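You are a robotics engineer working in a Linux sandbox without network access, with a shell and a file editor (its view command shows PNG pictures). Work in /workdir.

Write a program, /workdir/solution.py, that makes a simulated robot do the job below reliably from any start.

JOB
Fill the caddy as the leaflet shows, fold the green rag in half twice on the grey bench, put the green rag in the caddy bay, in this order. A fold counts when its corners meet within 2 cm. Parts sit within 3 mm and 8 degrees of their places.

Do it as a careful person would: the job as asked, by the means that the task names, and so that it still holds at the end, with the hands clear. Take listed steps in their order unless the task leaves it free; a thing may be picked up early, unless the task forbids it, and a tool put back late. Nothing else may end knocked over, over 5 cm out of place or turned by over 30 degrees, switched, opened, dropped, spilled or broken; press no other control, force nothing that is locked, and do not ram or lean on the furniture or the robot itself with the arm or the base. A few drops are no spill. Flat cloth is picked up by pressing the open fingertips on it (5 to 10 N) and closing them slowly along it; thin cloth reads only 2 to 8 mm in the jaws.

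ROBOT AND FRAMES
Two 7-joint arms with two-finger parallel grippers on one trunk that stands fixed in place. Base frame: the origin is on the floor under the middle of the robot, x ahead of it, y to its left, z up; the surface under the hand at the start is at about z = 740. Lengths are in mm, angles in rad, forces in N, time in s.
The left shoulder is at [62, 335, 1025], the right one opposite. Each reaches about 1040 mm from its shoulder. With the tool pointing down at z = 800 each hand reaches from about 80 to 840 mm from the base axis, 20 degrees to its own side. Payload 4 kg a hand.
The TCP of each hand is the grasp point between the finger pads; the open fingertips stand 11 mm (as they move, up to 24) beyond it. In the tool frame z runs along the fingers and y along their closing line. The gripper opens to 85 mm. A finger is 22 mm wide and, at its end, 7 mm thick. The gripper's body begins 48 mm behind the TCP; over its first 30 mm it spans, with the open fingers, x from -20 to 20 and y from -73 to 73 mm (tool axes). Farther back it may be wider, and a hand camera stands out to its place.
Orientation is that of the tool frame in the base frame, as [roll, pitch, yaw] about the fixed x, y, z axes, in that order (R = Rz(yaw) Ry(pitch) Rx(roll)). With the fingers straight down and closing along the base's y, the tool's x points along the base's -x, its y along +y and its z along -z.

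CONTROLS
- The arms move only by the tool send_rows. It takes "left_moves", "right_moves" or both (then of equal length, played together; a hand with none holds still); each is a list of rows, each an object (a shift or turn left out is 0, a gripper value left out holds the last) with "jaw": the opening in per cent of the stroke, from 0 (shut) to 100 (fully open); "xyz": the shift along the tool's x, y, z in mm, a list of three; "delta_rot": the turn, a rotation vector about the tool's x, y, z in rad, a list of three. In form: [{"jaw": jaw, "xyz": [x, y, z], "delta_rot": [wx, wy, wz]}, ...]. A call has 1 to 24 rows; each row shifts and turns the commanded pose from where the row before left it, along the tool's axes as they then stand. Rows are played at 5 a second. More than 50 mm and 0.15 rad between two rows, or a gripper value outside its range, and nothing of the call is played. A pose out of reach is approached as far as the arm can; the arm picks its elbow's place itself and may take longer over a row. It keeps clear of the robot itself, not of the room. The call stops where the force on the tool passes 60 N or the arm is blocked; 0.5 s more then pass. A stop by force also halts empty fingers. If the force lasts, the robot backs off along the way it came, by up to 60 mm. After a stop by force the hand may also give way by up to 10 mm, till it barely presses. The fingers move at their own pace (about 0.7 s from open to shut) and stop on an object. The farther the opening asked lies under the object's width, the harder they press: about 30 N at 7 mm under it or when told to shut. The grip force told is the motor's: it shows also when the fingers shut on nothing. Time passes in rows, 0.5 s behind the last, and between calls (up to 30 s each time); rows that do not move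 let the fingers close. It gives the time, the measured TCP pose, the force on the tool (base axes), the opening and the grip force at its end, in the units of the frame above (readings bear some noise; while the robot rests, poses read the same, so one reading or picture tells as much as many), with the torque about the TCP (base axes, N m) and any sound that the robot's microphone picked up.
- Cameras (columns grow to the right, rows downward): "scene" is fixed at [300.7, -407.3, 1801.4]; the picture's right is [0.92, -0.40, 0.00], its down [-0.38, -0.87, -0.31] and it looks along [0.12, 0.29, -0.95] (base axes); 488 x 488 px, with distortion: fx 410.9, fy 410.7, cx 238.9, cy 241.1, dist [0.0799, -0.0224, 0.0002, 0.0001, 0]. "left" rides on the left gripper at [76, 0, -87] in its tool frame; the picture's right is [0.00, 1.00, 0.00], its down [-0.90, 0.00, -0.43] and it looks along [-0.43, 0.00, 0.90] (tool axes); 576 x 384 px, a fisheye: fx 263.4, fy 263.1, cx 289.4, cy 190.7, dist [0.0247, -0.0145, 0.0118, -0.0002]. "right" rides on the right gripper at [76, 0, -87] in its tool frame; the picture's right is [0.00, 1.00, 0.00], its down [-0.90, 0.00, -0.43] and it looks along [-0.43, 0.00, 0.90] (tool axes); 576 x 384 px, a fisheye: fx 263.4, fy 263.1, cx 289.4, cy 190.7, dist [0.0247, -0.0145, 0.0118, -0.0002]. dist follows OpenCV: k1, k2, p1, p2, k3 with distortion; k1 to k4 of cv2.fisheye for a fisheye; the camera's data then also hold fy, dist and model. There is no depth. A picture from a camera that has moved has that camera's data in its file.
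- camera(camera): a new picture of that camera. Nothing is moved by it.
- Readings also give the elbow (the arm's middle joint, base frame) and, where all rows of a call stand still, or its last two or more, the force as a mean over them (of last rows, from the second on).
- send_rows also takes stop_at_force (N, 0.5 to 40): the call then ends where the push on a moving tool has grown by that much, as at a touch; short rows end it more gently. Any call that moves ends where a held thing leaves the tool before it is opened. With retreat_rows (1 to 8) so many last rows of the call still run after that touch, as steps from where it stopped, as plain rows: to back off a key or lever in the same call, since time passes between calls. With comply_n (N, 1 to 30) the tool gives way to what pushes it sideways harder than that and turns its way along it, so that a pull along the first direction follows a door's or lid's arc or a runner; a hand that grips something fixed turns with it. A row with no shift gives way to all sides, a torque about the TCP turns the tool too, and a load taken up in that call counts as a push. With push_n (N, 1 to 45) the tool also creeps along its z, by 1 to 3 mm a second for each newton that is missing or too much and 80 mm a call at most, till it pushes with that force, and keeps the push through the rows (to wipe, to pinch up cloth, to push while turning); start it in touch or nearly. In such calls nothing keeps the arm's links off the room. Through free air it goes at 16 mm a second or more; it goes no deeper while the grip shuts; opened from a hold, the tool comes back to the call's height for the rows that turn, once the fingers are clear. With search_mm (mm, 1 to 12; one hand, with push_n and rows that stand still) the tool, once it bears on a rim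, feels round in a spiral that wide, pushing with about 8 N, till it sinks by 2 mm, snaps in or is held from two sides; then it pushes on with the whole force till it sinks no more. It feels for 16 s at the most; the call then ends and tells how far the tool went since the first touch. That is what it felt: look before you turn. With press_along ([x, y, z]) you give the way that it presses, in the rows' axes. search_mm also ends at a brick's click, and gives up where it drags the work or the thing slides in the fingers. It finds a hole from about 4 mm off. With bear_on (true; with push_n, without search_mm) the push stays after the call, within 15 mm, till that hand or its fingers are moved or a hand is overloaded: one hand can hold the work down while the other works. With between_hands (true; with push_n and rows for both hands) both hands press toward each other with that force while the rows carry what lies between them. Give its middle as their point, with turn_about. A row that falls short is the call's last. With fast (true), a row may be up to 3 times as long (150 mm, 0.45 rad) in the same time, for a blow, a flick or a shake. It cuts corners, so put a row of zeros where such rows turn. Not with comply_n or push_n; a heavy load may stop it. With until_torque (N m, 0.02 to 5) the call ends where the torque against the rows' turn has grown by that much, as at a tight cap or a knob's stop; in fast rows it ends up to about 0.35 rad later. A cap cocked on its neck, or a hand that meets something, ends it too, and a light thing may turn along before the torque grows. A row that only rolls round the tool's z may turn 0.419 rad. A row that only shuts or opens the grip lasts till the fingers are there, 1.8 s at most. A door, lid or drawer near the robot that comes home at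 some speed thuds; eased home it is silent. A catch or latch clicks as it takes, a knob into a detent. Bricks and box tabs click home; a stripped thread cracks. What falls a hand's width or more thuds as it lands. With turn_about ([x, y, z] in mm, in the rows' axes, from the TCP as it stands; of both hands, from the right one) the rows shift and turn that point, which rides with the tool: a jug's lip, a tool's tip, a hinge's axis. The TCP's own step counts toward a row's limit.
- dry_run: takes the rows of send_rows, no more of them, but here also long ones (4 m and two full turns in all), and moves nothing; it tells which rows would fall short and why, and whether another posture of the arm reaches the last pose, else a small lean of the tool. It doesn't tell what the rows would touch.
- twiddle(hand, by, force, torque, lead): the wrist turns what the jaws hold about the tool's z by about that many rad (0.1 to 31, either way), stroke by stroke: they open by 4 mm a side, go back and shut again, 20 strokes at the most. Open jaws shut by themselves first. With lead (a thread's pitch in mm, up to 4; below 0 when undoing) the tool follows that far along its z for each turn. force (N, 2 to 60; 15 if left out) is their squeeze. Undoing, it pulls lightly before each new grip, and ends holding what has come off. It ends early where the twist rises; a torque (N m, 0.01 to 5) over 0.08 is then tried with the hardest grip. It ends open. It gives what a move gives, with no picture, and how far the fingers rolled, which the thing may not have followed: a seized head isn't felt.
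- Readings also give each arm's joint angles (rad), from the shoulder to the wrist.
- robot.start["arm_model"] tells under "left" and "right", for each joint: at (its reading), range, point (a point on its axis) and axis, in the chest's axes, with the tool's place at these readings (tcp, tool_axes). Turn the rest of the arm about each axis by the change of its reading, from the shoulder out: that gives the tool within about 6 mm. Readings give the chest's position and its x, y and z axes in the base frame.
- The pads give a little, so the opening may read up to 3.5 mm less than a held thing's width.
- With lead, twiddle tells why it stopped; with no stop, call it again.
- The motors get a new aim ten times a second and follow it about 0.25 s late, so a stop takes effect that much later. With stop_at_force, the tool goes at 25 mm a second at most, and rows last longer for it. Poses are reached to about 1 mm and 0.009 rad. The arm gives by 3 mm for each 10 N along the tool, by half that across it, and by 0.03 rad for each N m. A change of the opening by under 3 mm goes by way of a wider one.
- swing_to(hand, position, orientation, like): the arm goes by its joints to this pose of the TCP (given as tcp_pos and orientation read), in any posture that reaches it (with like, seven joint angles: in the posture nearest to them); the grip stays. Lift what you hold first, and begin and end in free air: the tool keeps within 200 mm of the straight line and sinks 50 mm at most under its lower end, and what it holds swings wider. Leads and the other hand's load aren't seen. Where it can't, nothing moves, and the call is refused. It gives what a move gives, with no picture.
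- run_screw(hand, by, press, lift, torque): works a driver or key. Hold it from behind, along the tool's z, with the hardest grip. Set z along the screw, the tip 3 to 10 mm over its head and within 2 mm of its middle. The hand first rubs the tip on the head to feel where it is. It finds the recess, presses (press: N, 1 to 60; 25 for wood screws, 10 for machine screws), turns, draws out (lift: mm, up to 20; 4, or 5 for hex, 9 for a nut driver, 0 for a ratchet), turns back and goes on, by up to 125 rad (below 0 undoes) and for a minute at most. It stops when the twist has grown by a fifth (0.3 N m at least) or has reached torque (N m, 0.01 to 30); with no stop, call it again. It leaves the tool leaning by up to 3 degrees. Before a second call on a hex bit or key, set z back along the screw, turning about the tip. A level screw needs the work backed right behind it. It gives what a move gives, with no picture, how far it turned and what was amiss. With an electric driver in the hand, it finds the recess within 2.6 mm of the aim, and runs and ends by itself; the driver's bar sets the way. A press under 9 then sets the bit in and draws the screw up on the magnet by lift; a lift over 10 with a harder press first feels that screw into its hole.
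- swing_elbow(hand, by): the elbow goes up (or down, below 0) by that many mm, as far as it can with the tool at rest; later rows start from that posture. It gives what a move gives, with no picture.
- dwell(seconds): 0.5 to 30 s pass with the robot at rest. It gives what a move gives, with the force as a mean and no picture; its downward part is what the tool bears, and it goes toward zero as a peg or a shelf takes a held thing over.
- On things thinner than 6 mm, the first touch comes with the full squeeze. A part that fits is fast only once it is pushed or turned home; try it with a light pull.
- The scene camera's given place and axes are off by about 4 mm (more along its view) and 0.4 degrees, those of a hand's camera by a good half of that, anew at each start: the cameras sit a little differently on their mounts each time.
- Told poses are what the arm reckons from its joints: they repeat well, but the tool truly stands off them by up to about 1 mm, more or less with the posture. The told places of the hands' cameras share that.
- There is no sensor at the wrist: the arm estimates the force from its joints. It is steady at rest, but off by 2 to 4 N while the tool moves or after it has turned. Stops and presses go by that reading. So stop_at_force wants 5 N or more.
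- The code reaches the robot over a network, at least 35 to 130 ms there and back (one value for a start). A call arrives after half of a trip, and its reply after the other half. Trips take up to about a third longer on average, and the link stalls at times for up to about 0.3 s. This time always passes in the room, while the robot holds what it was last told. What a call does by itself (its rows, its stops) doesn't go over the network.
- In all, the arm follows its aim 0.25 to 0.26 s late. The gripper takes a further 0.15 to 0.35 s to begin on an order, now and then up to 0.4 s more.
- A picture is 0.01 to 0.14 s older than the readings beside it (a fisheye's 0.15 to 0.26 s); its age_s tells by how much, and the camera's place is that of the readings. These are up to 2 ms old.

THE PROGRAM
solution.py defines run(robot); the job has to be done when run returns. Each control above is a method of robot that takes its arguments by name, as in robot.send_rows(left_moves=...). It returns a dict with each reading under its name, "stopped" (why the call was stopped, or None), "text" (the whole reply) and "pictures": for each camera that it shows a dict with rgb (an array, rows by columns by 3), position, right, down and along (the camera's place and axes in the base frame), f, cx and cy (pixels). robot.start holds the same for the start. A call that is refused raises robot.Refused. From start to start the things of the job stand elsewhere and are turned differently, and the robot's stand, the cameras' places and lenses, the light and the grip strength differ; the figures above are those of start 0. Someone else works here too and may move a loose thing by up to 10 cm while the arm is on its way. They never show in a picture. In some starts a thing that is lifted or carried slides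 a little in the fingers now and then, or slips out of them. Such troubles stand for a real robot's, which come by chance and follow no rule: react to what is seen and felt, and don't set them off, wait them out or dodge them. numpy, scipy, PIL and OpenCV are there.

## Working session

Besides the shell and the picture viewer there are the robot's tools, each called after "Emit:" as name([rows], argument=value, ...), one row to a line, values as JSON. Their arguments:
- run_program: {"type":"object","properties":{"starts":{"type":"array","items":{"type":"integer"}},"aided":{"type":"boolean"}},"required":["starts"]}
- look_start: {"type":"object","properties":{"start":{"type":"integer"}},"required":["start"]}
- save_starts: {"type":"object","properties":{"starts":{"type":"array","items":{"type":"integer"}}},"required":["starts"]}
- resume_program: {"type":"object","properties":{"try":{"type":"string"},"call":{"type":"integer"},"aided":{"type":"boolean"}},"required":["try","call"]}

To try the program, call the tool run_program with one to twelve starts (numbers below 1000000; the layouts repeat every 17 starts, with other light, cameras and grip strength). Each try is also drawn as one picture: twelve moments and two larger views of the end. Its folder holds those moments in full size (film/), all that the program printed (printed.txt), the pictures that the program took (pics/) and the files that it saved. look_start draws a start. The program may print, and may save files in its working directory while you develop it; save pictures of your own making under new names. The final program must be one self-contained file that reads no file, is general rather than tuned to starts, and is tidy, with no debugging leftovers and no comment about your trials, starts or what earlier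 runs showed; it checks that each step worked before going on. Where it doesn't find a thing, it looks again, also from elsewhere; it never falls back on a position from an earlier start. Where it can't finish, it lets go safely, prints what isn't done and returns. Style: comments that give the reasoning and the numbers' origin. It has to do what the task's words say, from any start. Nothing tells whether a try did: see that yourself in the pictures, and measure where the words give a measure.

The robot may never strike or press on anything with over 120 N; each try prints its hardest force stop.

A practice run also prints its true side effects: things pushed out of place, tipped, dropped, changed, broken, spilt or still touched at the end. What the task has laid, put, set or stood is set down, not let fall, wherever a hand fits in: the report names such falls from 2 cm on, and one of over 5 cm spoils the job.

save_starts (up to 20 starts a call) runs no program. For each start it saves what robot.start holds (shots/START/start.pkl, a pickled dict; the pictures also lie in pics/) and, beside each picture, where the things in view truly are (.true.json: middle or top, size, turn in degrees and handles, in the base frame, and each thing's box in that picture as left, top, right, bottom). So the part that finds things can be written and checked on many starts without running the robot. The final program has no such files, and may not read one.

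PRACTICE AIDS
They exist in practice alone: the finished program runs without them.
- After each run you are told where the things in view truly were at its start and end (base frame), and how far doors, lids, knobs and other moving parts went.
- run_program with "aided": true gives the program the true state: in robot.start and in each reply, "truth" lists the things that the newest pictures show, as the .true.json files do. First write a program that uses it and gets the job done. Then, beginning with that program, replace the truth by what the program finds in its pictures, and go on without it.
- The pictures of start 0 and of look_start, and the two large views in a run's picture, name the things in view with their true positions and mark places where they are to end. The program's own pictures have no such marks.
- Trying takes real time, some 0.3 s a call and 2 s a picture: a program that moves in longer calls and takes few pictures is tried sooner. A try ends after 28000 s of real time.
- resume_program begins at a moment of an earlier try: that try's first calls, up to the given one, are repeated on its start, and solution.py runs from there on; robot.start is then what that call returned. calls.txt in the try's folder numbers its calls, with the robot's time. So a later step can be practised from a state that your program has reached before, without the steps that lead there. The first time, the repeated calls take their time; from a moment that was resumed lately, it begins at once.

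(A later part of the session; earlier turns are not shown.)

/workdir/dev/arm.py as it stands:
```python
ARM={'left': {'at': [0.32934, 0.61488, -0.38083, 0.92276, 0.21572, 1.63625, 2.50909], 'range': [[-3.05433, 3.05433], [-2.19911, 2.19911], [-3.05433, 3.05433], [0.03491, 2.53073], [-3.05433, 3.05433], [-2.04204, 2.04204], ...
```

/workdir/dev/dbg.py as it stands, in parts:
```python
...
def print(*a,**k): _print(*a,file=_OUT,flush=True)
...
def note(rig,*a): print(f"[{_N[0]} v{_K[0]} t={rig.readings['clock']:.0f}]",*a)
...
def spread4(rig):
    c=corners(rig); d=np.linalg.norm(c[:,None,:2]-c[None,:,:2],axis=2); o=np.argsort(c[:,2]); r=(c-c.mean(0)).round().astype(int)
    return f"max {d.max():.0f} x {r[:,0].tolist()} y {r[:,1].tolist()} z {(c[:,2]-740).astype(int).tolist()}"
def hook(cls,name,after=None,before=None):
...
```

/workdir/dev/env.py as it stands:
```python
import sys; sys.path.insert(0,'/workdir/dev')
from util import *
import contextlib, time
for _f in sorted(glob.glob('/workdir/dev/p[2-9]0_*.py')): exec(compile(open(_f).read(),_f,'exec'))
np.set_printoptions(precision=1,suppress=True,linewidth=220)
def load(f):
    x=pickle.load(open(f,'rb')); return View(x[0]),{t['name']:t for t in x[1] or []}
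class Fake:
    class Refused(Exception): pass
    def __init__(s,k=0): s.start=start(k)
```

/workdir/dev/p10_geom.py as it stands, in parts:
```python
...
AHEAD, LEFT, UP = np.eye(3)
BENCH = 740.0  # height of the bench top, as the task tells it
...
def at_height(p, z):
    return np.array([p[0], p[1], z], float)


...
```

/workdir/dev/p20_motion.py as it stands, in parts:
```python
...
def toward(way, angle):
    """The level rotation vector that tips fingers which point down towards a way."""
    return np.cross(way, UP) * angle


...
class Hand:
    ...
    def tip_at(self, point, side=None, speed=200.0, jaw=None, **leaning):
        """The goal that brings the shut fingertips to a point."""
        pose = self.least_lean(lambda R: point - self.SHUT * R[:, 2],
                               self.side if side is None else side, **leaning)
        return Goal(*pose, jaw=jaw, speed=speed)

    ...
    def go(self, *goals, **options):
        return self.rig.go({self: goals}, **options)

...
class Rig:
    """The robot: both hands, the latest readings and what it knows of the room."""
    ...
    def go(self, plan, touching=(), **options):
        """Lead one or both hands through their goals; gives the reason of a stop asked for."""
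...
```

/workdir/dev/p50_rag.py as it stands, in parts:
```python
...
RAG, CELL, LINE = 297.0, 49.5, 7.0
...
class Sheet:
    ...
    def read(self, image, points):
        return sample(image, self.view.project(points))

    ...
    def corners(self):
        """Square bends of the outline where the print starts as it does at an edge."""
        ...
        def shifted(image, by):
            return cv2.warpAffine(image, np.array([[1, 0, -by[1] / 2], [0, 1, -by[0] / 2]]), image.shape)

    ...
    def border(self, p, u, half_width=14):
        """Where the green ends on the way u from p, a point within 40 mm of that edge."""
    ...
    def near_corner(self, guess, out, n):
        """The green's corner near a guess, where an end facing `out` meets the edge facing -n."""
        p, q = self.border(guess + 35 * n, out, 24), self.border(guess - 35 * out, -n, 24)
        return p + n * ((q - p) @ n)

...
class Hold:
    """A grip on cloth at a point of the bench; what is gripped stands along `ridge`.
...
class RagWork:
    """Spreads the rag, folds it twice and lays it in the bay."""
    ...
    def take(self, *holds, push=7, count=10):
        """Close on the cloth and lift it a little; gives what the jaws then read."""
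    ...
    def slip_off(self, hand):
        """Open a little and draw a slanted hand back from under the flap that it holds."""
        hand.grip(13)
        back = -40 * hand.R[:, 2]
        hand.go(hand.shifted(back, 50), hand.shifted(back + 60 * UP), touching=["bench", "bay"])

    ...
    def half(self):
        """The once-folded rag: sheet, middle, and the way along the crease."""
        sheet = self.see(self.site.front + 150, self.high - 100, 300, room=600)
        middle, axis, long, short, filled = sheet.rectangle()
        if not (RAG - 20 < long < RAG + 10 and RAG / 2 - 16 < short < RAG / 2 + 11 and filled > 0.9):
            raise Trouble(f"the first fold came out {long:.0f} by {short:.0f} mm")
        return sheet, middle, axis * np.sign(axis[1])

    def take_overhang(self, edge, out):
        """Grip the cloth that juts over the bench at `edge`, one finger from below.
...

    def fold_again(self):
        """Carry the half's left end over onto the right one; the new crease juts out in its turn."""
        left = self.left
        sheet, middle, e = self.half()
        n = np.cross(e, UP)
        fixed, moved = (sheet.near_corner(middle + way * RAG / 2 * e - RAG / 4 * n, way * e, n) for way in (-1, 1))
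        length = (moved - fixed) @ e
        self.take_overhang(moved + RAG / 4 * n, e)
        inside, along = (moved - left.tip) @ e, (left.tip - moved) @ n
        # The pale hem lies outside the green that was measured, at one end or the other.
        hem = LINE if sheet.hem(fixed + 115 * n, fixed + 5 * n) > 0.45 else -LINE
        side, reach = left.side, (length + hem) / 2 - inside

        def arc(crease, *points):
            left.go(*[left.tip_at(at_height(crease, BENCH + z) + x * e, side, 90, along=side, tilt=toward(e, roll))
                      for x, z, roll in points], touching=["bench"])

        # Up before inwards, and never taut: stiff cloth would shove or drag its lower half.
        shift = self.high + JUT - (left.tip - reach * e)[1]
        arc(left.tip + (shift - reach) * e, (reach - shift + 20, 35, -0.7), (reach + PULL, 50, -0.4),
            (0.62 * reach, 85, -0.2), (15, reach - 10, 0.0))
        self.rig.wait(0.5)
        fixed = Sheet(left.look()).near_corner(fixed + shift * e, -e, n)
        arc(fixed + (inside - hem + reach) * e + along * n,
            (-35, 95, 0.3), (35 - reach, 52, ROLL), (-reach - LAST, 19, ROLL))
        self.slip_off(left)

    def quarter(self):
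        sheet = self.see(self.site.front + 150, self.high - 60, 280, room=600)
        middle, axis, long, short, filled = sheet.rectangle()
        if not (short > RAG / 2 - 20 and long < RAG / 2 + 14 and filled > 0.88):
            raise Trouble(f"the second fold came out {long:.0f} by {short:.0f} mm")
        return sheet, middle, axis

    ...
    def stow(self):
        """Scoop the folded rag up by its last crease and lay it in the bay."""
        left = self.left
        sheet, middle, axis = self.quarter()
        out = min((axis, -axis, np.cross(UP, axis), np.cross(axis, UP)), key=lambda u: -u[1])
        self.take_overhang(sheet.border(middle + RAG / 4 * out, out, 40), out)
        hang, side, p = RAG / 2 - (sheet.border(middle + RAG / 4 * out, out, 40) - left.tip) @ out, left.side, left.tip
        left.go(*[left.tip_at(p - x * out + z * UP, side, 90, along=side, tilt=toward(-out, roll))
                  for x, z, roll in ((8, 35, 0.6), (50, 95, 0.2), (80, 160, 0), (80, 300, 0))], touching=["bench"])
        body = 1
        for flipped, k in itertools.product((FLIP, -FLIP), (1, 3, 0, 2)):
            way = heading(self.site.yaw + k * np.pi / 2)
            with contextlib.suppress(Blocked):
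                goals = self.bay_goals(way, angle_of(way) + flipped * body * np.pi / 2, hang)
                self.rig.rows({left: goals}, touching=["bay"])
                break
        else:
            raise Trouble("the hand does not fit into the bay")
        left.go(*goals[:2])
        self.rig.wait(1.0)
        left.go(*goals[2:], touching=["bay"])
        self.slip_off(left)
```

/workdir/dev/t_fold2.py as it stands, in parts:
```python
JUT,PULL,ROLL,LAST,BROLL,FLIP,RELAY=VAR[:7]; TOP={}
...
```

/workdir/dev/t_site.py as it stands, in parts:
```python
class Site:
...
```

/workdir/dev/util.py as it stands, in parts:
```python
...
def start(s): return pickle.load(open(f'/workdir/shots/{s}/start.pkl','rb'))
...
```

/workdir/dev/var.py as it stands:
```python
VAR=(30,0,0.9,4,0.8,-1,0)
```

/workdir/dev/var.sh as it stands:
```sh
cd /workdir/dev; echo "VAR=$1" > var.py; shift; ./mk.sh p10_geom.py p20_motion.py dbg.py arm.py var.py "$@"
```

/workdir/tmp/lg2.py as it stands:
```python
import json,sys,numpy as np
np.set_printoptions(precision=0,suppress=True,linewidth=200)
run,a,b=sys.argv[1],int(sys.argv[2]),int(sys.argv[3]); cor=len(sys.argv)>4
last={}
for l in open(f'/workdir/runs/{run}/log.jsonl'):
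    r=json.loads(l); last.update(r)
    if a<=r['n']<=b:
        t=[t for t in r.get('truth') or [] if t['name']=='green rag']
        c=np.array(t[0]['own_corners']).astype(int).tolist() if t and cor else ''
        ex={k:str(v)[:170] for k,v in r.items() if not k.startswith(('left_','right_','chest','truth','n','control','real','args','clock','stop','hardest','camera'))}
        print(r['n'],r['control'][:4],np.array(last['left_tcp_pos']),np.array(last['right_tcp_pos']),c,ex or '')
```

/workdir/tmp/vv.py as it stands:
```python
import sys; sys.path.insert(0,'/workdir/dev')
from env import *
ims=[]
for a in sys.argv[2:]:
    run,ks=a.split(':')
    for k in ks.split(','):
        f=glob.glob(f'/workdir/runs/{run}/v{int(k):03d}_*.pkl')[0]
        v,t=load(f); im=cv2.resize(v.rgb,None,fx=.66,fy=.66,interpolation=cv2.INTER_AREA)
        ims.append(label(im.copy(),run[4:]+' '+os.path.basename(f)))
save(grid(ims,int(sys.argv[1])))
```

Emit:
resume_program(try="033_start15", call=101, aided=true)

```text
start 15: the program ran to its end; ended at 271 s after 12 calls; force stops 0; side effects: paint rag is still touched; picture: runs/035_start15/film.png
truly, at the start (base frame, mm): paint caddy middle [530.0, -130.0, 757.0], turned 178.0 degrees; orange dropper bottle middle [611.0, -354.0, 779.0], turned 115.0 degrees; brown dropper bottle middle [606.0, -607.0, 779.0], turned 170.0 degrees; grey dropper bottle middle [417.0, -558.0, 779.0], turned 130.0 degrees; yellow pigment jar middle [669.0, -472.0, 761.0], turned -139.0 degrees; white rinsing cup middle [393.0, -398.0, 768.0], turned 77.0 degrees; red stippling brush middle [510.0, -435.0, 818.0], turned -90.0 degrees; green rag middle [539.0, 184.0, 759.0], its own corners [[556.0, 240.0, 746.0], [454.0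, 213.0, 743.0], [617.0, 201.0, 762.0], [638.0, 213.0, 741.0]], 25% lying open; grey bench top [775.0, -70.0, 740.0], turned -90.0 degrees; caddy bay top [468.0, -128.0, 746.0], turned 178.0 degrees; bottle board middle [515.0, -435.0, 753.0], turned -90.0 degrees; paint caddy leaflet middle [853.0, -194.0, 873.0], turned -90.0 degrees
truly, at the end (base frame, mm): paint caddy middle [530.0, -130.0, 757.0], turned 178.0 degrees; orange dropper bottle middle [611.0, -354.0, 779.0], turned 115.0 degrees; brown dropper bottle middle [606.0, -607.0, 779.0], turned 170.0 degrees; grey dropper bottle middle [417.0, -558.0, 779.0], turned 130.0 degrees; yellow pigment jar middle [669.0, -472.0, 761.0], turned -139.0 degrees; white rinsing cup middle [393.0, -398.0, 768.0], turned 77.0 degrees; red stippling brush middle [510.0, -435.0, 818.0], turned -90.0 degrees; green rag middle [520.0, 593.0, 721.0], its own corners [[460.0, 583.0, 569.0], [453.0, 570.0, 579.0], [462.0, 627.0, 867.0], [474.0, 634.0, 856.0]], 8% lying open; grey bench top [775.0, -70.0, 740.0], turned -90.0 degrees; caddy bay top [468.0, -128.0, 746.0], turned 178.0 degrees; rusty roadside barrier middle [705.0, 763.0, 752.0], turned -86.0 degrees; bottle board middle [515.0, -435.0, 753.0], turned -90.0 degrees
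```

```bash
cd /workdir; cat runs/035*/out.txt | cut -c1-170; python3 tmp/lg2.py 035_start15 5 41 c | sed 's/{.*//; s/\[ *4[0-9][0-9]\. -5[0-9][0-9]\. 10[0-9][0-9]\.\]//' | grep send | uniq -f 5;  python3 tmp/vv.py 3 035_start15:$(ls runs/035_start15/v* | sed 's/.*v0*\([0-9]*\)_.*/\1/' | tail -n +2| paste -sd,)
```

```text
[6 v4 t=257] HALF top-bottom [[4, -4], [3, -5]] z [1, 8, -9, -8] [298.2 146.    0.9]
[12 v5 t=271] TROUBLE the rag's edge is not where its outline is
7 send [523. 583. 758.]  [[435, 282, 741], [431, 286, 748], [451, 579, 731], [454, 574, 732]] 
8 send [523. 574. 761.]  [[434, 285, 741], [431, 289, 748], [451, 585, 755], [455, 580, 751]] 
9 send [523. 574. 761.]  [[434, 285, 741], [431, 289, 748], [451, 585, 755], [456, 580, 751]] 
10 send [523. 594. 874.]  [[455, 600, 570], [453, 570, 579], [463, 628, 866], [470, 629, 858]] 
```

View /workdir/tmp/a.png

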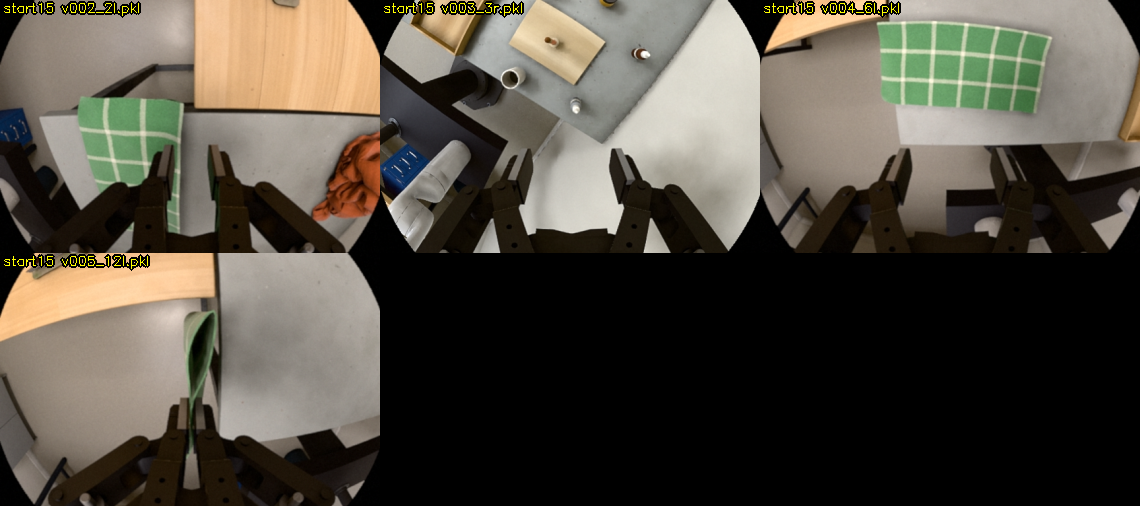

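```bash
cd /workdir; python3 - <<'EOF'
s=open('dev/p50_rag.py').read()
a=s.index("    def fold_again(self):"); b=s.index("    def quarter(self):")
s=s[:a]+'''    def fold_again(self):
        """Carry the half's left end over onto the right one."""
        left = self.left
        sheet, middle, e = self.half()
        n = np.cross(e, UP)
        fixed, moved = (sheet.near_corner(middle + way * RAG / 2 * e - RAG / 4 * n, way * e, n) for way in (-1, 1))
        # The pale hem lies outside the green that was measured, at one end or the other.
        hem = LINE if sheet.hem(fixed + 115 * n, fixed + 5 * n) > 0.45 else -LINE
        self.take_overhang(moved + RAG / 4 * n, e)
        side, held = left.side, left.tip - moved
        goal = fixed - (held @ e + hem) * e + (held @ n) * n
        crease, reach = (goal + left.tip) / 2, (left.tip - goal) @ e / 2
        # Up before inwards, and never taut: stiff cloth would shove or drag its lower half.
        arc = ((reach - 8, 35, -0.6), (0.62 * reach, 80, -0.2), (15, reach - 10, 0.0),
               (-35, 95, 0.3), (35 - reach, 52, 0.9), (-reach - LAST, 19, 0.9))
        left.go(*[left.tip_at(at_height(crease, BENCH + z) + x * e, side, 90, along=side, tilt=toward(e, roll))
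                  for x, z, roll in arc], touching=["bench"])
        self.slip_off(left)

'''+s[b:]
a=s.index("        self.take_overhang(sheet.border(middle + RAG / 4 * out"); b=s.index("        for flipped, k in")
s=s[:a]+'''        edge, hang = sheet.border(middle + RAG / 4 * out, out, 40), RAG / 2 - FLAP
        self.take(Hold(left, edge + (6 - FLAP / 2) * out, np.cross(UP, out), width=FLAP + 12,
                       scoop=out, thickness=THICK), push=PUSH, count=12)
        body = np.sign(-out @ left.R[:, 1])
        left.go(left.shifted(100 * UP - 60 * out, 90), left.shifted(300 * UP - 60 * out), touching=["bench"])
'''+s[b:]
s=s.replace("self.high - 60, 280","self.high - 195, 280")
open('dev/p50_rag.py','w').write(s)
open('dev/t_stow.py','w').write('''FLAP,THICK,PUSH,BROLL,FLIP=VAR[:5]; TOP={}
def run(robot):
    robot.start.setdefault('arm_model',ARM)
    rig=Rig(robot)
    try:
        site=Site(rig); w=RagWork(rig,site); w._order=np.arange(4)
        hook(RagWork,'take',lambda s,r,*a,**k: note(rig,'taken',spread4(rig),corners(rig).mean(0)))
        w.stow()
    except Trouble as e: note(rig,'TROUBLE',e)
    except Exception: print(_tb.format_exc()[-900:])
''')
EOF
dev/var.sh "(30,3.5,10,0.8,-1)" p50_rag.py dbg_rag.py t_site.py t_stow.py; sed -n 114,121p runs/034_start15/calls.txt
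```

```text
114 276.0 s send_rows
115 278.7 s send_rows
116 283.7 s send_rows
117 285.2 s send_rows
118 286.4 s send_rows
119 290.1 s send_rows
120 291.2 s dwell
121 291.2 s camera
```

Emit:
resume_program(try="034_start15", call=119, aided=true)

```text
start 15: the program ran to its end; ended at 323 s after 19 calls; force stops 0; side effects: none; picture: runs/036_start15/film.png
truly, at the start (base frame, mm): paint caddy middle [530.0, -130.0, 757.0], turned 178.0 degrees; orange dropper bottle middle [611.0, -354.0, 779.0], turned 115.0 degrees; brown dropper bottle middle [606.0, -607.0, 779.0], turned 170.0 degrees; grey dropper bottle middle [417.0, -558.0, 779.0], turned 130.0 degrees; yellow pigment jar middle [669.0, -472.0, 761.0], turned -139.0 degrees; white rinsing cup middle [393.0, -398.0, 768.0], turned 77.0 degrees; red stippling brush middle [510.0, -435.0, 818.0], turned -90.0 degrees; green rag middle [539.0, 184.0, 759.0], its own corners [[556.0, 240.0, 746.0], [454.0, 213.0, 743.0], [617.0, 201.0, 762.0], [638.0, 213.0, 741.0]], 25% lying open; grey bench top [775.0, -70.0, 740.0], turned -90.0 degrees; caddy bay top [468.0, -128.0, 746.0], turned 178.0 degrees; bottle board middle [515.0, -435.0, 753.0], turned -90.0 degrees; paint caddy leaflet middle [853.0, -194.0, 873.0], turned -90.0 degrees
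truly, at the end (base frame, mm): paint caddy middle [529.0, -129.0, 757.0], turned 178.0 degrees; orange dropper bottle middle [611.0, -354.0, 779.0], turned 115.0 degrees; brown dropper bottle middle [606.0, -607.0, 779.0], turned 170.0 degrees; grey dropper bottle middle [417.0, -558.0, 779.0], turned 130.0 degrees; yellow pigment jar middle [669.0, -472.0, 761.0], turned -139.0 degrees; white rinsing cup middle [393.0, -398.0, 768.0], turned 77.0 degrees; red stippling brush middle [510.0, -435.0, 818.0], turned -90.0 degrees; green rag middle [462.0, -132.0, 757.0], its own corners [[386.0, -175.0, 747.0], [382.0, -188.0, 749.0], [380.0, -196.0, 751.0], [393.0, -176.0, 753.0]], 25% lying open; grey bench top [775.0, -70.0, 740.0], turned -90.0 degrees; caddy bay top [467.0, -126.0, 746.0], turned 178.0 degrees; bottle board middle [515.0, -435.0, 753.0], turned -90.0 degrees; paint caddy leaflet middle [853.0, -194.0, 873.0], turned -90.0 degrees
```

```bash
cd /workdir; grep -v held runs/036*/out.txt | cut -c1-170; dev/var.sh "(36,1,12,0.8,-1)" p50_rag.py dbg_rag.py t_site.py t_stow.py
```

```text
[7 v4 t=295] QUARTER [149.6 139.3   0.9] moved-fixed [-4, -2, -6] max 10 x [0, -4, 1, 3] y [-2, 1, -4, 6] z [1, 3, 7, 8]
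[12 v4 t=305] take L w3.2 c3@123
[12 v4 t=305] taken max 25 x [1, -3, 1, 2] y [-5, -3, -8, 17] z [1, 3, 6, 6] [433.2 280.2 744. ]
[19 v4 t=323] off moved-fixed [-2, 4, -4] max 24 x [1, -3, -5, 8] y [9, -4, -12, 8] z [7, 9, 11, 13]
[19 v4 t=323] STOWED max 24 x [1, -3, -5, 8] y [9, -4, -12, 8] z [7, 9, 11, 13] centre [-6.  -4.2 11. ] None 0.25
```

Emit:
resume_program(try="034_start15", call=119, aided=true)

```text
start 15: the program ran to its end; ended at 321 s after 18 calls; force stops 0; side effects: none; picture: runs/037_start15/film.png
truly, at the start (base frame, mm): paint caddy middle [530.0, -130.0, 757.0], turned 178.0 degrees; orange dropper bottle middle [611.0, -354.0, 779.0], turned 115.0 degrees; brown dropper bottle middle [606.0, -607.0, 779.0], turned 170.0 degrees; grey dropper bottle middle [417.0, -558.0, 779.0], turned 130.0 degrees; yellow pigment jar middle [669.0, -472.0, 761.0], turned -139.0 degrees; white rinsing cup middle [393.0, -398.0, 768.0], turned 77.0 degrees; red stippling brush middle [510.0, -435.0, 818.0], turned -90.0 degrees; green rag middle [539.0, 184.0, 759.0], its own corners [[556.0, 240.0, 746.0], [454.0, 213.0, 743.0], [617.0, 201.0, 762.0], [638.0, 213.0, 741.0]], 25% lying open; grey bench top [775.0, -70.0, 740.0], turned -90.0 degrees; caddy bay top [468.0, -128.0, 746.0], turned 178.0 degrees; bottle board middle [515.0, -435.0, 753.0], turned -90.0 degrees; paint caddy leaflet middle [853.0, -194.0, 873.0], turned -90.0 degrees
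truly, at the end (base frame, mm): paint caddy middle [529.0, -129.0, 757.0], turned 178.0 degrees; orange dropper bottle middle [611.0, -354.0, 779.0], turned 115.0 degrees; brown dropper bottle middle [606.0, -607.0, 779.0], turned 170.0 degrees; grey dropper bottle middle [417.0, -558.0, 779.0], turned 130.0 degrees; yellow pigment jar middle [669.0, -472.0, 761.0], turned -139.0 degrees; white rinsing cup middle [393.0, -398.0, 768.0], turned 77.0 degrees; red stippling brush middle [510.0, -435.0, 818.0], turned -90.0 degrees; green rag middle [464.0, -136.0, 762.0], its own corners [[411.0, -176.0, 747.0], [405.0, -187.0, 747.0], [398.0, -207.0, 757.0], [404.0, -188.0, 766.0]], 22% lying open; grey bench top [775.0, -70.0, 740.0], turned -90.0 degrees; caddy bay top [467.0, -127.0, 746.0], turned 178.0 degrees; bottle board middle [515.0, -435.0, 753.0], turned -90.0 degrees; paint caddy leaflet middle [853.0, -194.0, 873.0], turned -90.0 degrees
```

```bash
cd /workdir; grep -v held runs/037*/out.txt | cut -c1-170
```

```text
[7 v4 t=294] QUARTER [149.3 139.2   0.9] moved-fixed [-4, -2, -6] max 10 x [0, -4, 1, 3] y [-2, 1, -4, 6] z [1, 3, 7, 8]
[12 v4 t=304] take L w3.2 c3@123
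[12 v4 t=304] taken max 17 x [0, -4, 1, 2] y [-4, -2, -6, 11] z [1, 3, 6, 7] [446.8 270.8 744.2]
[18 v4 t=321] off moved-fixed [7, 16, -14] max 34 x [6, 0, -6, 0] y [14, 2, -18, 2] z [7, 7, 17, 26]
[18 v4 t=321] STOWED max 34 x [6, 0, -6, 0] y [14, 2, -18, 2] z [7, 7, 17, 26] centre [-4.  -8.2 16. ] None 0.22
```

```bash
cd /workdir/dev; ls -la; wc -l *.py; cat p10_geom.py
```

```text
total 164
drwxr-xr-x 3 agent agent  4096 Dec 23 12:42 .
drwxr-xr-x 8 agent agent  4096 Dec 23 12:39 ..
-rw-r--r-- 1 agent agent  1543 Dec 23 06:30 arm.py
-rw-r--r-- 1 agent agent  2349 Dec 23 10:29 dbg.py
-rw-r--r-- 1 agent agent  2021 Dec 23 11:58 dbg_rag.py
-rw-r--r-- 1 agent agent   436 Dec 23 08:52 env.py
-rw-r--r-- 1 agent agent  2632 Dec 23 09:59 fake.py
-rw-r--r-- 1 agent agent  1719 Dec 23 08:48 layouts.py
-rw-r--r-- 1 agent agent   735 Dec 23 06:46 lg.py
-rwxr-xr-x 1 agent agent   127 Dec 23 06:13 mk.sh
-rw-r--r-- 1 agent agent   829 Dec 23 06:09 mont.py
drwxr-xr-x 2 agent agent  4096 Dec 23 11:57 old
-rw-r--r-- 1 agent agent  5629 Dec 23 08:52 p10_geom.py
-rw-r--r-- 1 agent agent 14006 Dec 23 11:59 p20_motion.py
-rw-r--r-- 1 agent agent 32804 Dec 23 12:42 p50_rag.py
-rw-r--r-- 1 agent agent  8716 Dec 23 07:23 r2.py
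-rw-r--r-- 1 agent agent   987 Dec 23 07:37 sum.py
-rw-r--r-- 1 agent agent   859 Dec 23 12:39 t_fold2.py
-rw-r--r-- 1 agent agent  1773 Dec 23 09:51 t_guard.py
-rw-r--r-- 1 agent agent  2029 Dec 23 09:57 t_rag.py
-rw-r--r-- 1 agent agent  1193 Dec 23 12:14 t_scoop.py
-rw-r--r-- 1 agent agent  1467 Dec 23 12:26 t_site.py
-rw-r--r-- 1 agent agent   415 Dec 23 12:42 t_stow.py
-rw-r--r-- 1 agent agent  1172 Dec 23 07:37 tops.py
-rw-r--r-- 1 agent agent  1277 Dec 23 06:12 util.py
-rw-r--r-- 1 agent agent    21 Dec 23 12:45 var.py
-rwxr-xr-x 1 agent agent   108 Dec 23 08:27 var.sh
    1 arm.py
   43 dbg.py
   33 dbg_rag.py
   10 env.py
   35 fake.py
   28 layouts.py
   13 lg.py
   16 mont.py
  157 p10_geom.py
  316 p20_motion.py
  648 p50_rag.py
  178 r2.py
   14 sum.py
   14 t_fold2.py
   33 t_guard.py
   37 t_rag.py
   20 t_scoop.py
   21 t_site.py
   10 t_stow.py
   22 tops.py
   26 util.py
    1 var.py
 1676 total
import contextlib
import itertools

import cv2
import numpy as np
from scipy import ndimage
from scipy.optimize import least_squares
from scipy.spatial.transform import Rotation

AHEAD, LEFT, UP = np.eye(3)
BENCH = 740.0  # height of the bench top, as the task tells it


# ---------------------------------------------------------------- geometry

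def unit(v):
    v = np.asarray(v, float)
    return v / max(np.linalg.norm(v), 1e-12)


def norm(v):
    return float(np.linalg.norm(v))


def wrap(angle):
    return (angle + np.pi) % (2 * np.pi) - np.pi


def heading(angle):
    return np.array([np.cos(angle), np.sin(angle), 0.0])


def angle_of(v):
    return float(np.arctan2(v[1], v[0]))


def at_height(p, z):
    return np.array([p[0], p[1], z], float)


def turn(rotvec):
    return cv2.Rodrigues(np.asarray(rotvec, float))[0]


def rotvec_of(R):
    return Rotation.from_matrix(R).as_rotvec()


def tool_down(side, lean=0.0, roll=0.0):
    """Tool axes with the fingers down and the camera towards heading `side`.

    `lean` tips the wrist towards the camera's side, `roll` towards tool y.
    """
    x = heading(side)
    R = np.column_stack([x, np.cross(-UP, x), -UP])
    return R @ turn([0, -lean, 0]) @ turn([roll, 0, 0])


class View:
    """One picture with its lens model."""

    def __init__(self, pic):
        self.rgb = np.ascontiguousarray(pic["rgb"])
        self.h, self.w = self.rgb.shape[:2]
        self.pos = np.array(pic["position"], float)
        u, _, vt = np.linalg.svd(np.column_stack([pic["right"], pic["down"], pic["along"]]))
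        self.R = u @ vt
        self.f = np.array([pic["f"], pic.get("fy", pic["f"])], float)
        self.c = np.array([pic["cx"], pic["cy"]], float)
        self.fisheye = pic.get("model") == "fisheye"
        self.k = np.array(pic.get("dist", np.zeros(5)), float)

    def _bend(self, t):
        k, s = self.k, t * t
        if self.fisheye:
            return t * (1 + s * (k[0] + s * (k[1] + s * (k[2] + s * k[3]))))
        return t * (1 + s * (k[0] + s * (k[1] + s * k[4])))

    def project(self, points):
        q = (np.asarray(points, float) - self.pos) @ self.R
        r = np.maximum(np.hypot(q[..., 0], q[..., 1]), 1e-9)
        t = np.minimum(np.arctan2(r, q[..., 2]), 1.6 if self.fisheye else 1.1)
        t = self._bend(t if self.fisheye else np.tan(t))
        return q[..., :2] * (t / r)[..., None] * self.f + self.c

    def rays(self, pixels):
        m = (np.asarray(pixels, float) - self.c) / self.f
        r = np.maximum(np.hypot(m[..., 0], m[..., 1]), 1e-9)
        t = r.copy()
        for _ in range(6):
            t = t * r / self._bend(t)
        t = t if self.fisheye else np.arctan(t)
        d = np.concatenate([m * (np.sin(t) / r)[..., None], np.cos(t)[..., None]], -1)
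        return d @ self.R.T

    def on_plane(self, pixels, z):
        d = self.rays(pixels)
        return self.pos + d * ((z - self.pos[2]) / np.minimum(d[..., 2], -1e-3))[..., None]


def sample(image, pixels):
    """Bilinear values of an image at an array of (column, row) places."""
    pixels = np.asarray(pixels, np.float32)
    flat = pixels.reshape(-1, 2)
    width = 1024  # cv2.remap takes no map side of 32767 or more
    padded = np.zeros((-(-len(flat) // width) * width, 2), np.float32)
    padded[:len(flat)] = flat
    out = cv2.remap(image, padded.reshape(-1, width, 2), None, cv2.INTER_LINEAR)
    out = out.reshape((-1,) + image.shape[2:])[:len(flat)]
    return out.reshape(pixels.shape[:-1] + image.shape[2:])


class Arm:
    """Kinematics of one arm from the model that the robot tells."""

    def __init__(self, model, chest, chest_axes):
        C = np.array(chest_axes, float).T
        self.q0 = np.array(model["at"], float)
        self.range = np.array(model["range"], float)
        self.points = np.array(model["point"], float) @ C.T + chest
        self.axes = np.array([unit(a) for a in model["axis"]]) @ C.T
        self.tcp = C @ np.array(model["tcp"], float) + chest
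        u, _, vt = np.linalg.svd(C @ np.array(model["tool_axes"], float).T)
        self.tool = u @ vt

    def forward(self, q):
        """TCP, tool axes, and each joint's point and axis."""
        R, t = np.eye(3), np.zeros(3)
        points, axes = np.empty((7, 3)), np.empty((7, 3))
        for i in range(7):
            points[i], axes[i] = R @ self.points[i] + t, R @ self.axes[i]
            step = turn(axes[i] * (q[i] - self.q0[i]))
            R, t = step @ R, step @ (t - points[i]) + points[i]
        return R @ self.tcp + t, R @ self.tool, points, axes

    def solve(self, p, R, q, upright=0.0, steps=40):
        """Joint angles near q for a pose, or None.

        With `upright` the spare freedom is used to raise the elbow.
        """
        q = np.array(q, float)
        low, high = self.range[:, 0] + 0.04, self.range[:, 1] - 0.04
        for i in range(steps):
            at, axes_at, points, axes = self.forward(q)
            error = np.concatenate([(p - at) / 300, cv2.Rodrigues(R @ axes_at.T)[0].ravel()])
            free = upright if i < steps - 8 else 0.0
            if norm(error) < 1e-3 and not free:
                return q
            J = np.vstack([np.cross(axes, at - points).T / 300, axes.T])
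            inverse = J.T @ np.linalg.inv(J @ J.T + 1e-3 * np.eye(6))
            dq = inverse @ error
            if free:
                rise = np.zeros(7)
                rise[:3] = np.cross(axes[:3], points[3] - points[:3])[:, 2] / 300
                dq += free * (np.eye(7) - inverse @ J) @ rise
            q = np.clip(q + dq * min(1.0, 0.4 / max(np.abs(dq).max(), 1e-9)), low, high)
        return None
```

```bash
cd /workdir/dev; cat p20_motion.py
```

```text
# --------------------------------------------------------------- obstacles

class Box:
    def __init__(self, foot, size, yaw=0.0):
        self.half = np.array(size, float) / 2
        self.middle = np.array(foot, float) + UP * self.half[2]
        self.axes = turn(UP * yaw)

    def distance(self, points):
        d = np.abs((points - self.middle) @ self.axes) - self.half
        return np.linalg.norm(np.maximum(d, 0), axis=-1) + np.minimum(d.max(-1), 0)


class Rod:
    def __init__(self, foot, axis, length, radius):
        self.axis, self.half, self.radius = axis, length / 2, radius
        self.middle = foot + axis * self.half

    def distance(self, points):
        along = (points - self.middle) @ self.axis
        out = np.linalg.norm(points - self.middle - along[..., None] * self.axis, axis=-1)
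        a, b = np.abs(along) - self.half, out - self.radius
        return np.hypot(np.maximum(a, 0), np.maximum(b, 0)) + np.minimum(np.maximum(a, b), 0)


class Room:
    """What is known to stand about, as named lists of solids."""

    def __init__(self):
        self.solids = {}

    def gap(self, balls, touching=()):
        """Least distance of balls (x, y, z, radius) from the solids, and whose it is."""
        gaps = [(float((solid.distance(balls[..., :3]) - balls[..., 3]).min()), name)
                for name, solids in self.solids.items() if name not in touching
                for solid in solids]
        return min(gaps, default=(np.inf, None))


# ------------------------------------------------------------------ motion

class Trouble(Exception):
    """A step went wrong in a way that calls for a new look and a new try."""


class Blocked(Trouble):
    """A move cannot be made; nothing has moved."""


def toward(way, angle):
    """The level rotation vector that tips fingers which point down towards a way."""
    return np.cross(way, UP) * angle


def split_pose(R):
    """Tool axes as (level rotation vector that tips the tool, camera side)."""
    axis = np.cross(-UP, R[:, 2])
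    tip = unit(axis) * np.arctan2(norm(axis), -R[2, 2])
    return tip, angle_of(turn(-tip) @ R[:, 0])


def join_pose(tip, side):
    return turn(tip) @ tool_down(side)


def finger_length(width):
    """How far the fingertips stand beyond the TCP: 11 mm open, 24 mm shut, on an arc."""
    return float(np.interp(width, [0, 20, 42, 65, 85], [24.5, 24, 22.5, 18, 11]))


def gripper_balls(width):
    """The hand as balls (x, y, z, radius) in the tool frame, fingers first."""
    end, y = finger_length(width), width / 2
    half = [(x, y + 3.5, end - d, 3.5) for x in (-7.5, 0, 7.5) for d in (3.5, 11, 19, 27, 35)]
    for x in (-7, 7):  # the links bulge outwards behind the 38 mm long pads
        half += [(x, y + 8, end - 46, 9), (x, y + 17, end - 61, 13), (x, y / 2 + 35, end - 78, 14),
                 (x, 54, -78, 17)]
    half += [(0, 24, -68, 20), (56, 25, -153, 29)]
    body = [(0, 0, -68, 20), (0, 0, -108, 41), (0, 0, -145, 41), (0, 0, -185, 39),
            (0, 0, -225, 39), (0, 0, -265, 41), (0, 0, -310, 48),
            (83, 0, -100, 21), (55, 0, -115, 20), (56, 0, -153, 29), (-45, 0, -104, 21)]
    half = np.array(half, float)
    return np.vstack([half, half * [1, -1, 1, 1], body])


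class Goal:
    """A pose that a hand passes, with the speed (mm/s) and opening (mm) of the way there."""

    def __init__(self, p, R=None, jaw=None, speed=220.0):
        self.p, self.R, self.jaw, self.speed = np.array(p, float), R, jaw, speed


class Hand:
    STROKE = 85.0
    UPPER, FORE, WRIST = 420.8, 314.4, 309.5  # link lengths of the told arm model
    SHUT = finger_length(0)

    def __init__(self, rig, name):
        self.rig, self.name = rig, name
        start = rig.robot.start
        self.arm = Arm(start["arm_model"][name], np.array(start["chest position"]),
                       start["chest axes"])
        self.shoulder = self.arm.points[1]

    def read(self, key):
        return np.array(self.rig.readings[f"{self.name}_{key}"], float)

    p = property(lambda self: self.read("tcp_pos"))
    R = property(lambda self: Rotation.from_euler("xyz", self.read("orientation")).as_matrix())
    q = property(lambda self: self.read("joint angles"))
    force = property(lambda self: self.read("force"))
    width = property(lambda self: float(self.read("gripper_width")))
    tip = property(lambda self: self.p + self.SHUT * self.R[:, 2])
    side = property(lambda self: split_pose(self.R)[1])

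    def bearing(self, p):
        return angle_of(np.asarray(p) - self.shoulder)

    def elbow(self, wrist):
        """The elbow's highest place for a place of the wrist."""
        line = wrist - self.shoulder
        d = np.clip(norm(line), 150, self.UPPER + self.FORE - 1)
        along = (d * d + self.UPPER ** 2 - self.FORE ** 2) / (2 * d)
        u = unit(line)
        return self.shoulder + along * u + np.sqrt(self.UPPER ** 2 - along ** 2) * unit(UP - u[2] * u)

    def ease(self, p, R):
        """Least margin (rad) that the elbow-up posture keeps at a pose.

        Outside it the wrist flips over or a joint meets its stop (the told
        ranges, less a little), and the arm then swings its elbow into the room.
        """
        wrist = p - self.WRIST * R[:, 2]
        line = wrist - self.shoulder
        if not 200 < norm(line) < self.UPPER + self.FORE - 1:
            return -1.0
        elbow = self.elbow(wrist)
        along = unit(wrist - elbow)
        across = heading(angle_of(line) + np.pi / 2)
        fold = np.arccos(along @ unit(elbow - self.shoulder))
        bend = np.arccos(np.clip(R[:, 2] @ along, -1, 1))
        swivel = np.arctan2(R[:, 2] @ across, R[:, 2] @ np.cross(across, along))
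        roll = np.arctan2(along @ R[:, 1], along @ R[:, 0])
        return float(min(fold - 0.4, 2.4 - fold, bend - 0.25, 1.97 - bend, 1.5 - abs(swivel),
                         2.75 - abs(roll), (norm(line[:2]) - 130) / 200))

    def posture(self, p, R):
        """The elbow-up joint angles for a pose, or None if it is out of reach."""
        seed = [self.arm.axes[0, 2] * self.bearing(p - self.WRIST * R[:, 2]),
                0.6, 0.0, 1.3, 0.0, 1.2, 0.0]
        _, axes, _, joint_axes = self.arm.forward(seed)
        seed[6] = np.sign(joint_axes[6, 2]) * wrap(split_pose(R)[1] - split_pose(axes)[1])
        return self.arm.solve(p, R, seed, upright=0.5)

    def balls(self, p=None, R=None, width=None):
        """Hand and arm as balls in the base frame; as they stand, if no pose is given."""
        now = p is None
        p, R = (self.p, self.R) if now else (p, R)
        hand = gripper_balls(self.width if width is None else width)
        hand[:, :3] = p + hand[:, :3] @ R.T
        wrist = p - self.WRIST * R[:, 2]
        elbow = self.read("elbow") if now else self.elbow(wrist)
        return np.vstack([hand, np.linspace([*wrist, 46], [*elbow, 50], 8),
                          np.linspace([*elbow, 52], [*self.shoulder, 52], 9)])

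    def least_lean(self, place, side, along=None, tilt=np.zeros(3)):
        """The most upright pose with this camera side that the arm takes easily.

        `place` gives the TCP for given tool axes. The tool is tipped by `tilt`
        and leans in the upright plane of heading `along` (else of the shoulder).
        """
        along = self.bearing(place(tool_down(side))) if along is None else along
        for lean in sorted(np.arange(-0.9, 0.91, 0.03), key=abs):
            R = join_pose(tilt + toward(heading(along), lean), side)
            if self.ease(place(R), R) > 0.08:
                return place(R), R
        raise Blocked(f"the {self.name} hand cannot reach {np.round(place(tool_down(side)))}")

    def tip_at(self, point, side=None, speed=200.0, jaw=None, **leaning):
        """The goal that brings the shut fingertips to a point."""
        pose = self.least_lean(lambda R: point - self.SHUT * R[:, 2],
                               self.side if side is None else side, **leaning)
        return Goal(*pose, jaw=jaw, speed=speed)

    def shifted(self, by, speed=200.0, jaw=None):
        """The goal that shifts the fingertips and turns the tool no more than it must."""
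        try:
            return self.tip_at(self.tip + by, speed=speed, jaw=jaw, tilt=split_pose(self.R)[0])
        except Blocked:
            return Goal(self.p + by, jaw=jaw, speed=speed)

    def aim(self, target, distance, side):
        """The goal from which the camera sees a target clear of the fingers."""
        camera, sight = np.array([76, 0, -87.0]), np.array([-np.sin(0.1), 0, np.cos(0.1)])
        return Goal(*self.least_lean(lambda R: target - R @ (camera + distance * sight), side))

    def legs(self, goals):
        """Start and end of each leg as (place, tip, side).

        Turns go round the way that keeps the last joint off its stops, which
        lie where the camera faces the shoulder.
        """
        q = self.q
        _, R, _, axes = self.arm.forward(np.append(q[:6], 0.0))
        mid = self.bearing(self.p) + wrap(split_pose(R)[1] - self.bearing(self.p))
        wound = mid - q[6] * float(axes[6] @ R[:, 2])
        last = (self.p, split_pose(self.R)[0], wound + wrap(self.side - wound))
        out = []
        for goal in goals:
            tip, side = last[1:]
            if goal.R is not None:
                tip, side = split_pose(goal.R)
                mid = self.bearing(goal.p - self.WRIST * goal.R[:, 2])
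                near = last[2] + wrap(side - last[2])
                side = near if abs(near - last[2]) < 0.3 else mid + wrap(side - mid)
            out.append((last, (goal.p, tip, side)))
            last = out[-1][1]
        return out

    def go(self, *goals, **options):
        return self.rig.go({self: goals}, **options)

    def grip(self, width):
        return self.rig.send({self: [{"jaw": 100 * width / self.STROKE}]})

    def look(self):
        return self.rig.look(self.name)


class Rig:
    """The robot: both hands, the latest readings and what it knows of the room."""

    def __init__(self, robot):
        self.robot = robot
        self.readings = dict(robot.start)
        self.left, self.right = Hand(self, "left"), Hand(self, "right")
        self.hands = (self.left, self.right)
        self.room = Room()

    def call(self, control, **arguments):
        try:
            reply = getattr(self.robot, control)(**arguments)
        except self.robot.Refused as refusal:
            raise Trouble(f"{control} was refused: {refusal}") from None
        self.readings.update(reply)
        return reply

    def look(self, camera):
        return View(self.call("camera", camera=camera)["pictures"][camera])

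    def wait(self, seconds):
        self.call("dwell", seconds=seconds)

    def send(self, rows, **options):
        """Play rows, 24 to a call; gives the reason of a stop, or None."""
        for i in range(0, max(map(len, rows.values())), 24):
            moves = {hand.name + "_moves": r[i:i + 24] for hand, r in rows.items()}
            stopped = self.call("send_rows", **moves, **options)["stopped"]
            if stopped:
                return stopped
        return None

    def gap(self, poses, touching=()):
        """Least clearance, and from what, with hands at poses {hand: (p, R, width)}."""
        a, b = (hand.balls(*poses.get(hand, ())) for hand in self.hands)
        between = np.linalg.norm(a[:, None, :3] - b[:, :3], axis=2) - a[:, None, 3] - b[:, 3]
        moving = np.vstack([balls for hand, balls in zip(self.hands, (a, b)) if hand in poses])
        return min((float(between.min()) - 10, "other arm"), self.room.gap(moving, touching))

    def path(self, plan):
        """Poses {hand: (p, R, width)}, row by row, that lead hands in step through goals."""
        legs = {hand: hand.legs(goals) for hand, goals in plan.items()}
        width = {hand: hand.width for hand in plan}
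        for i in range(len(next(iter(plan.values())))):
            count = 1
            for hand, goals in plan.items():
                a, b = legs[hand][i]
                turning = np.hypot(norm(b[1] - a[1]), b[2] - a[2])
                step = min(goals[i].speed / 5, 48.0)  # 5 rows a second, 50 mm and 0.15 rad a row
                count = max(count, int(np.ceil(max(norm(b[0] - a[0]) / step, turning / 0.125))))
                width[hand] = width[hand] if goals[i].jaw is None else goals[i].jaw
            for t in np.arange(1, count + 1) / count:
                poses = {}
                for hand in plan:
                    p, tip, side = (a + t * (b - a) for a, b in zip(*legs[hand][i]))
                    poses[hand] = (p, join_pose(tip, side), width[hand])
                yield poses

    def rows(self, plan, touching=()):
        """The rows for a plan; raises Blocked if hand or arm would hit something on it."""
        before = {hand: (hand.p, hand.R, hand.width) for hand in plan}
        least = min(self.gap(before, touching)[0] - 1, 0)
        rows = {hand: [] for hand in plan}
        for poses in self.path(plan):
            gap, name = self.gap(poses, touching)
            if gap < least:
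                raise Blocked(f"the way is blocked by the {name}")
            for hand, (p, R, width) in poses.items():
                p0, R0, width0 = before[hand]
                row = {"xyz": (R0.T @ (p - p0)).tolist(), "delta_rot": rotvec_of(R0.T @ R).tolist()}
                if width != width0:
                    row["jaw"] = 100 * width / Hand.STROKE
                rows[hand].append(row)
            before = poses
        return rows

    def go(self, plan, touching=(), **options):
        """Lead one or both hands through their goals; gives the reason of a stop asked for."""
        stopped = self.send(self.rows(plan, touching), **options)
        if stopped and "stop_at_force" not in options:
            raise Trouble(stopped)
        if not stopped and any(norm(hand.p - goals[-1].p) > 25 for hand, goals in plan.items()):
            raise Trouble("a move fell short")
        return stopped
```

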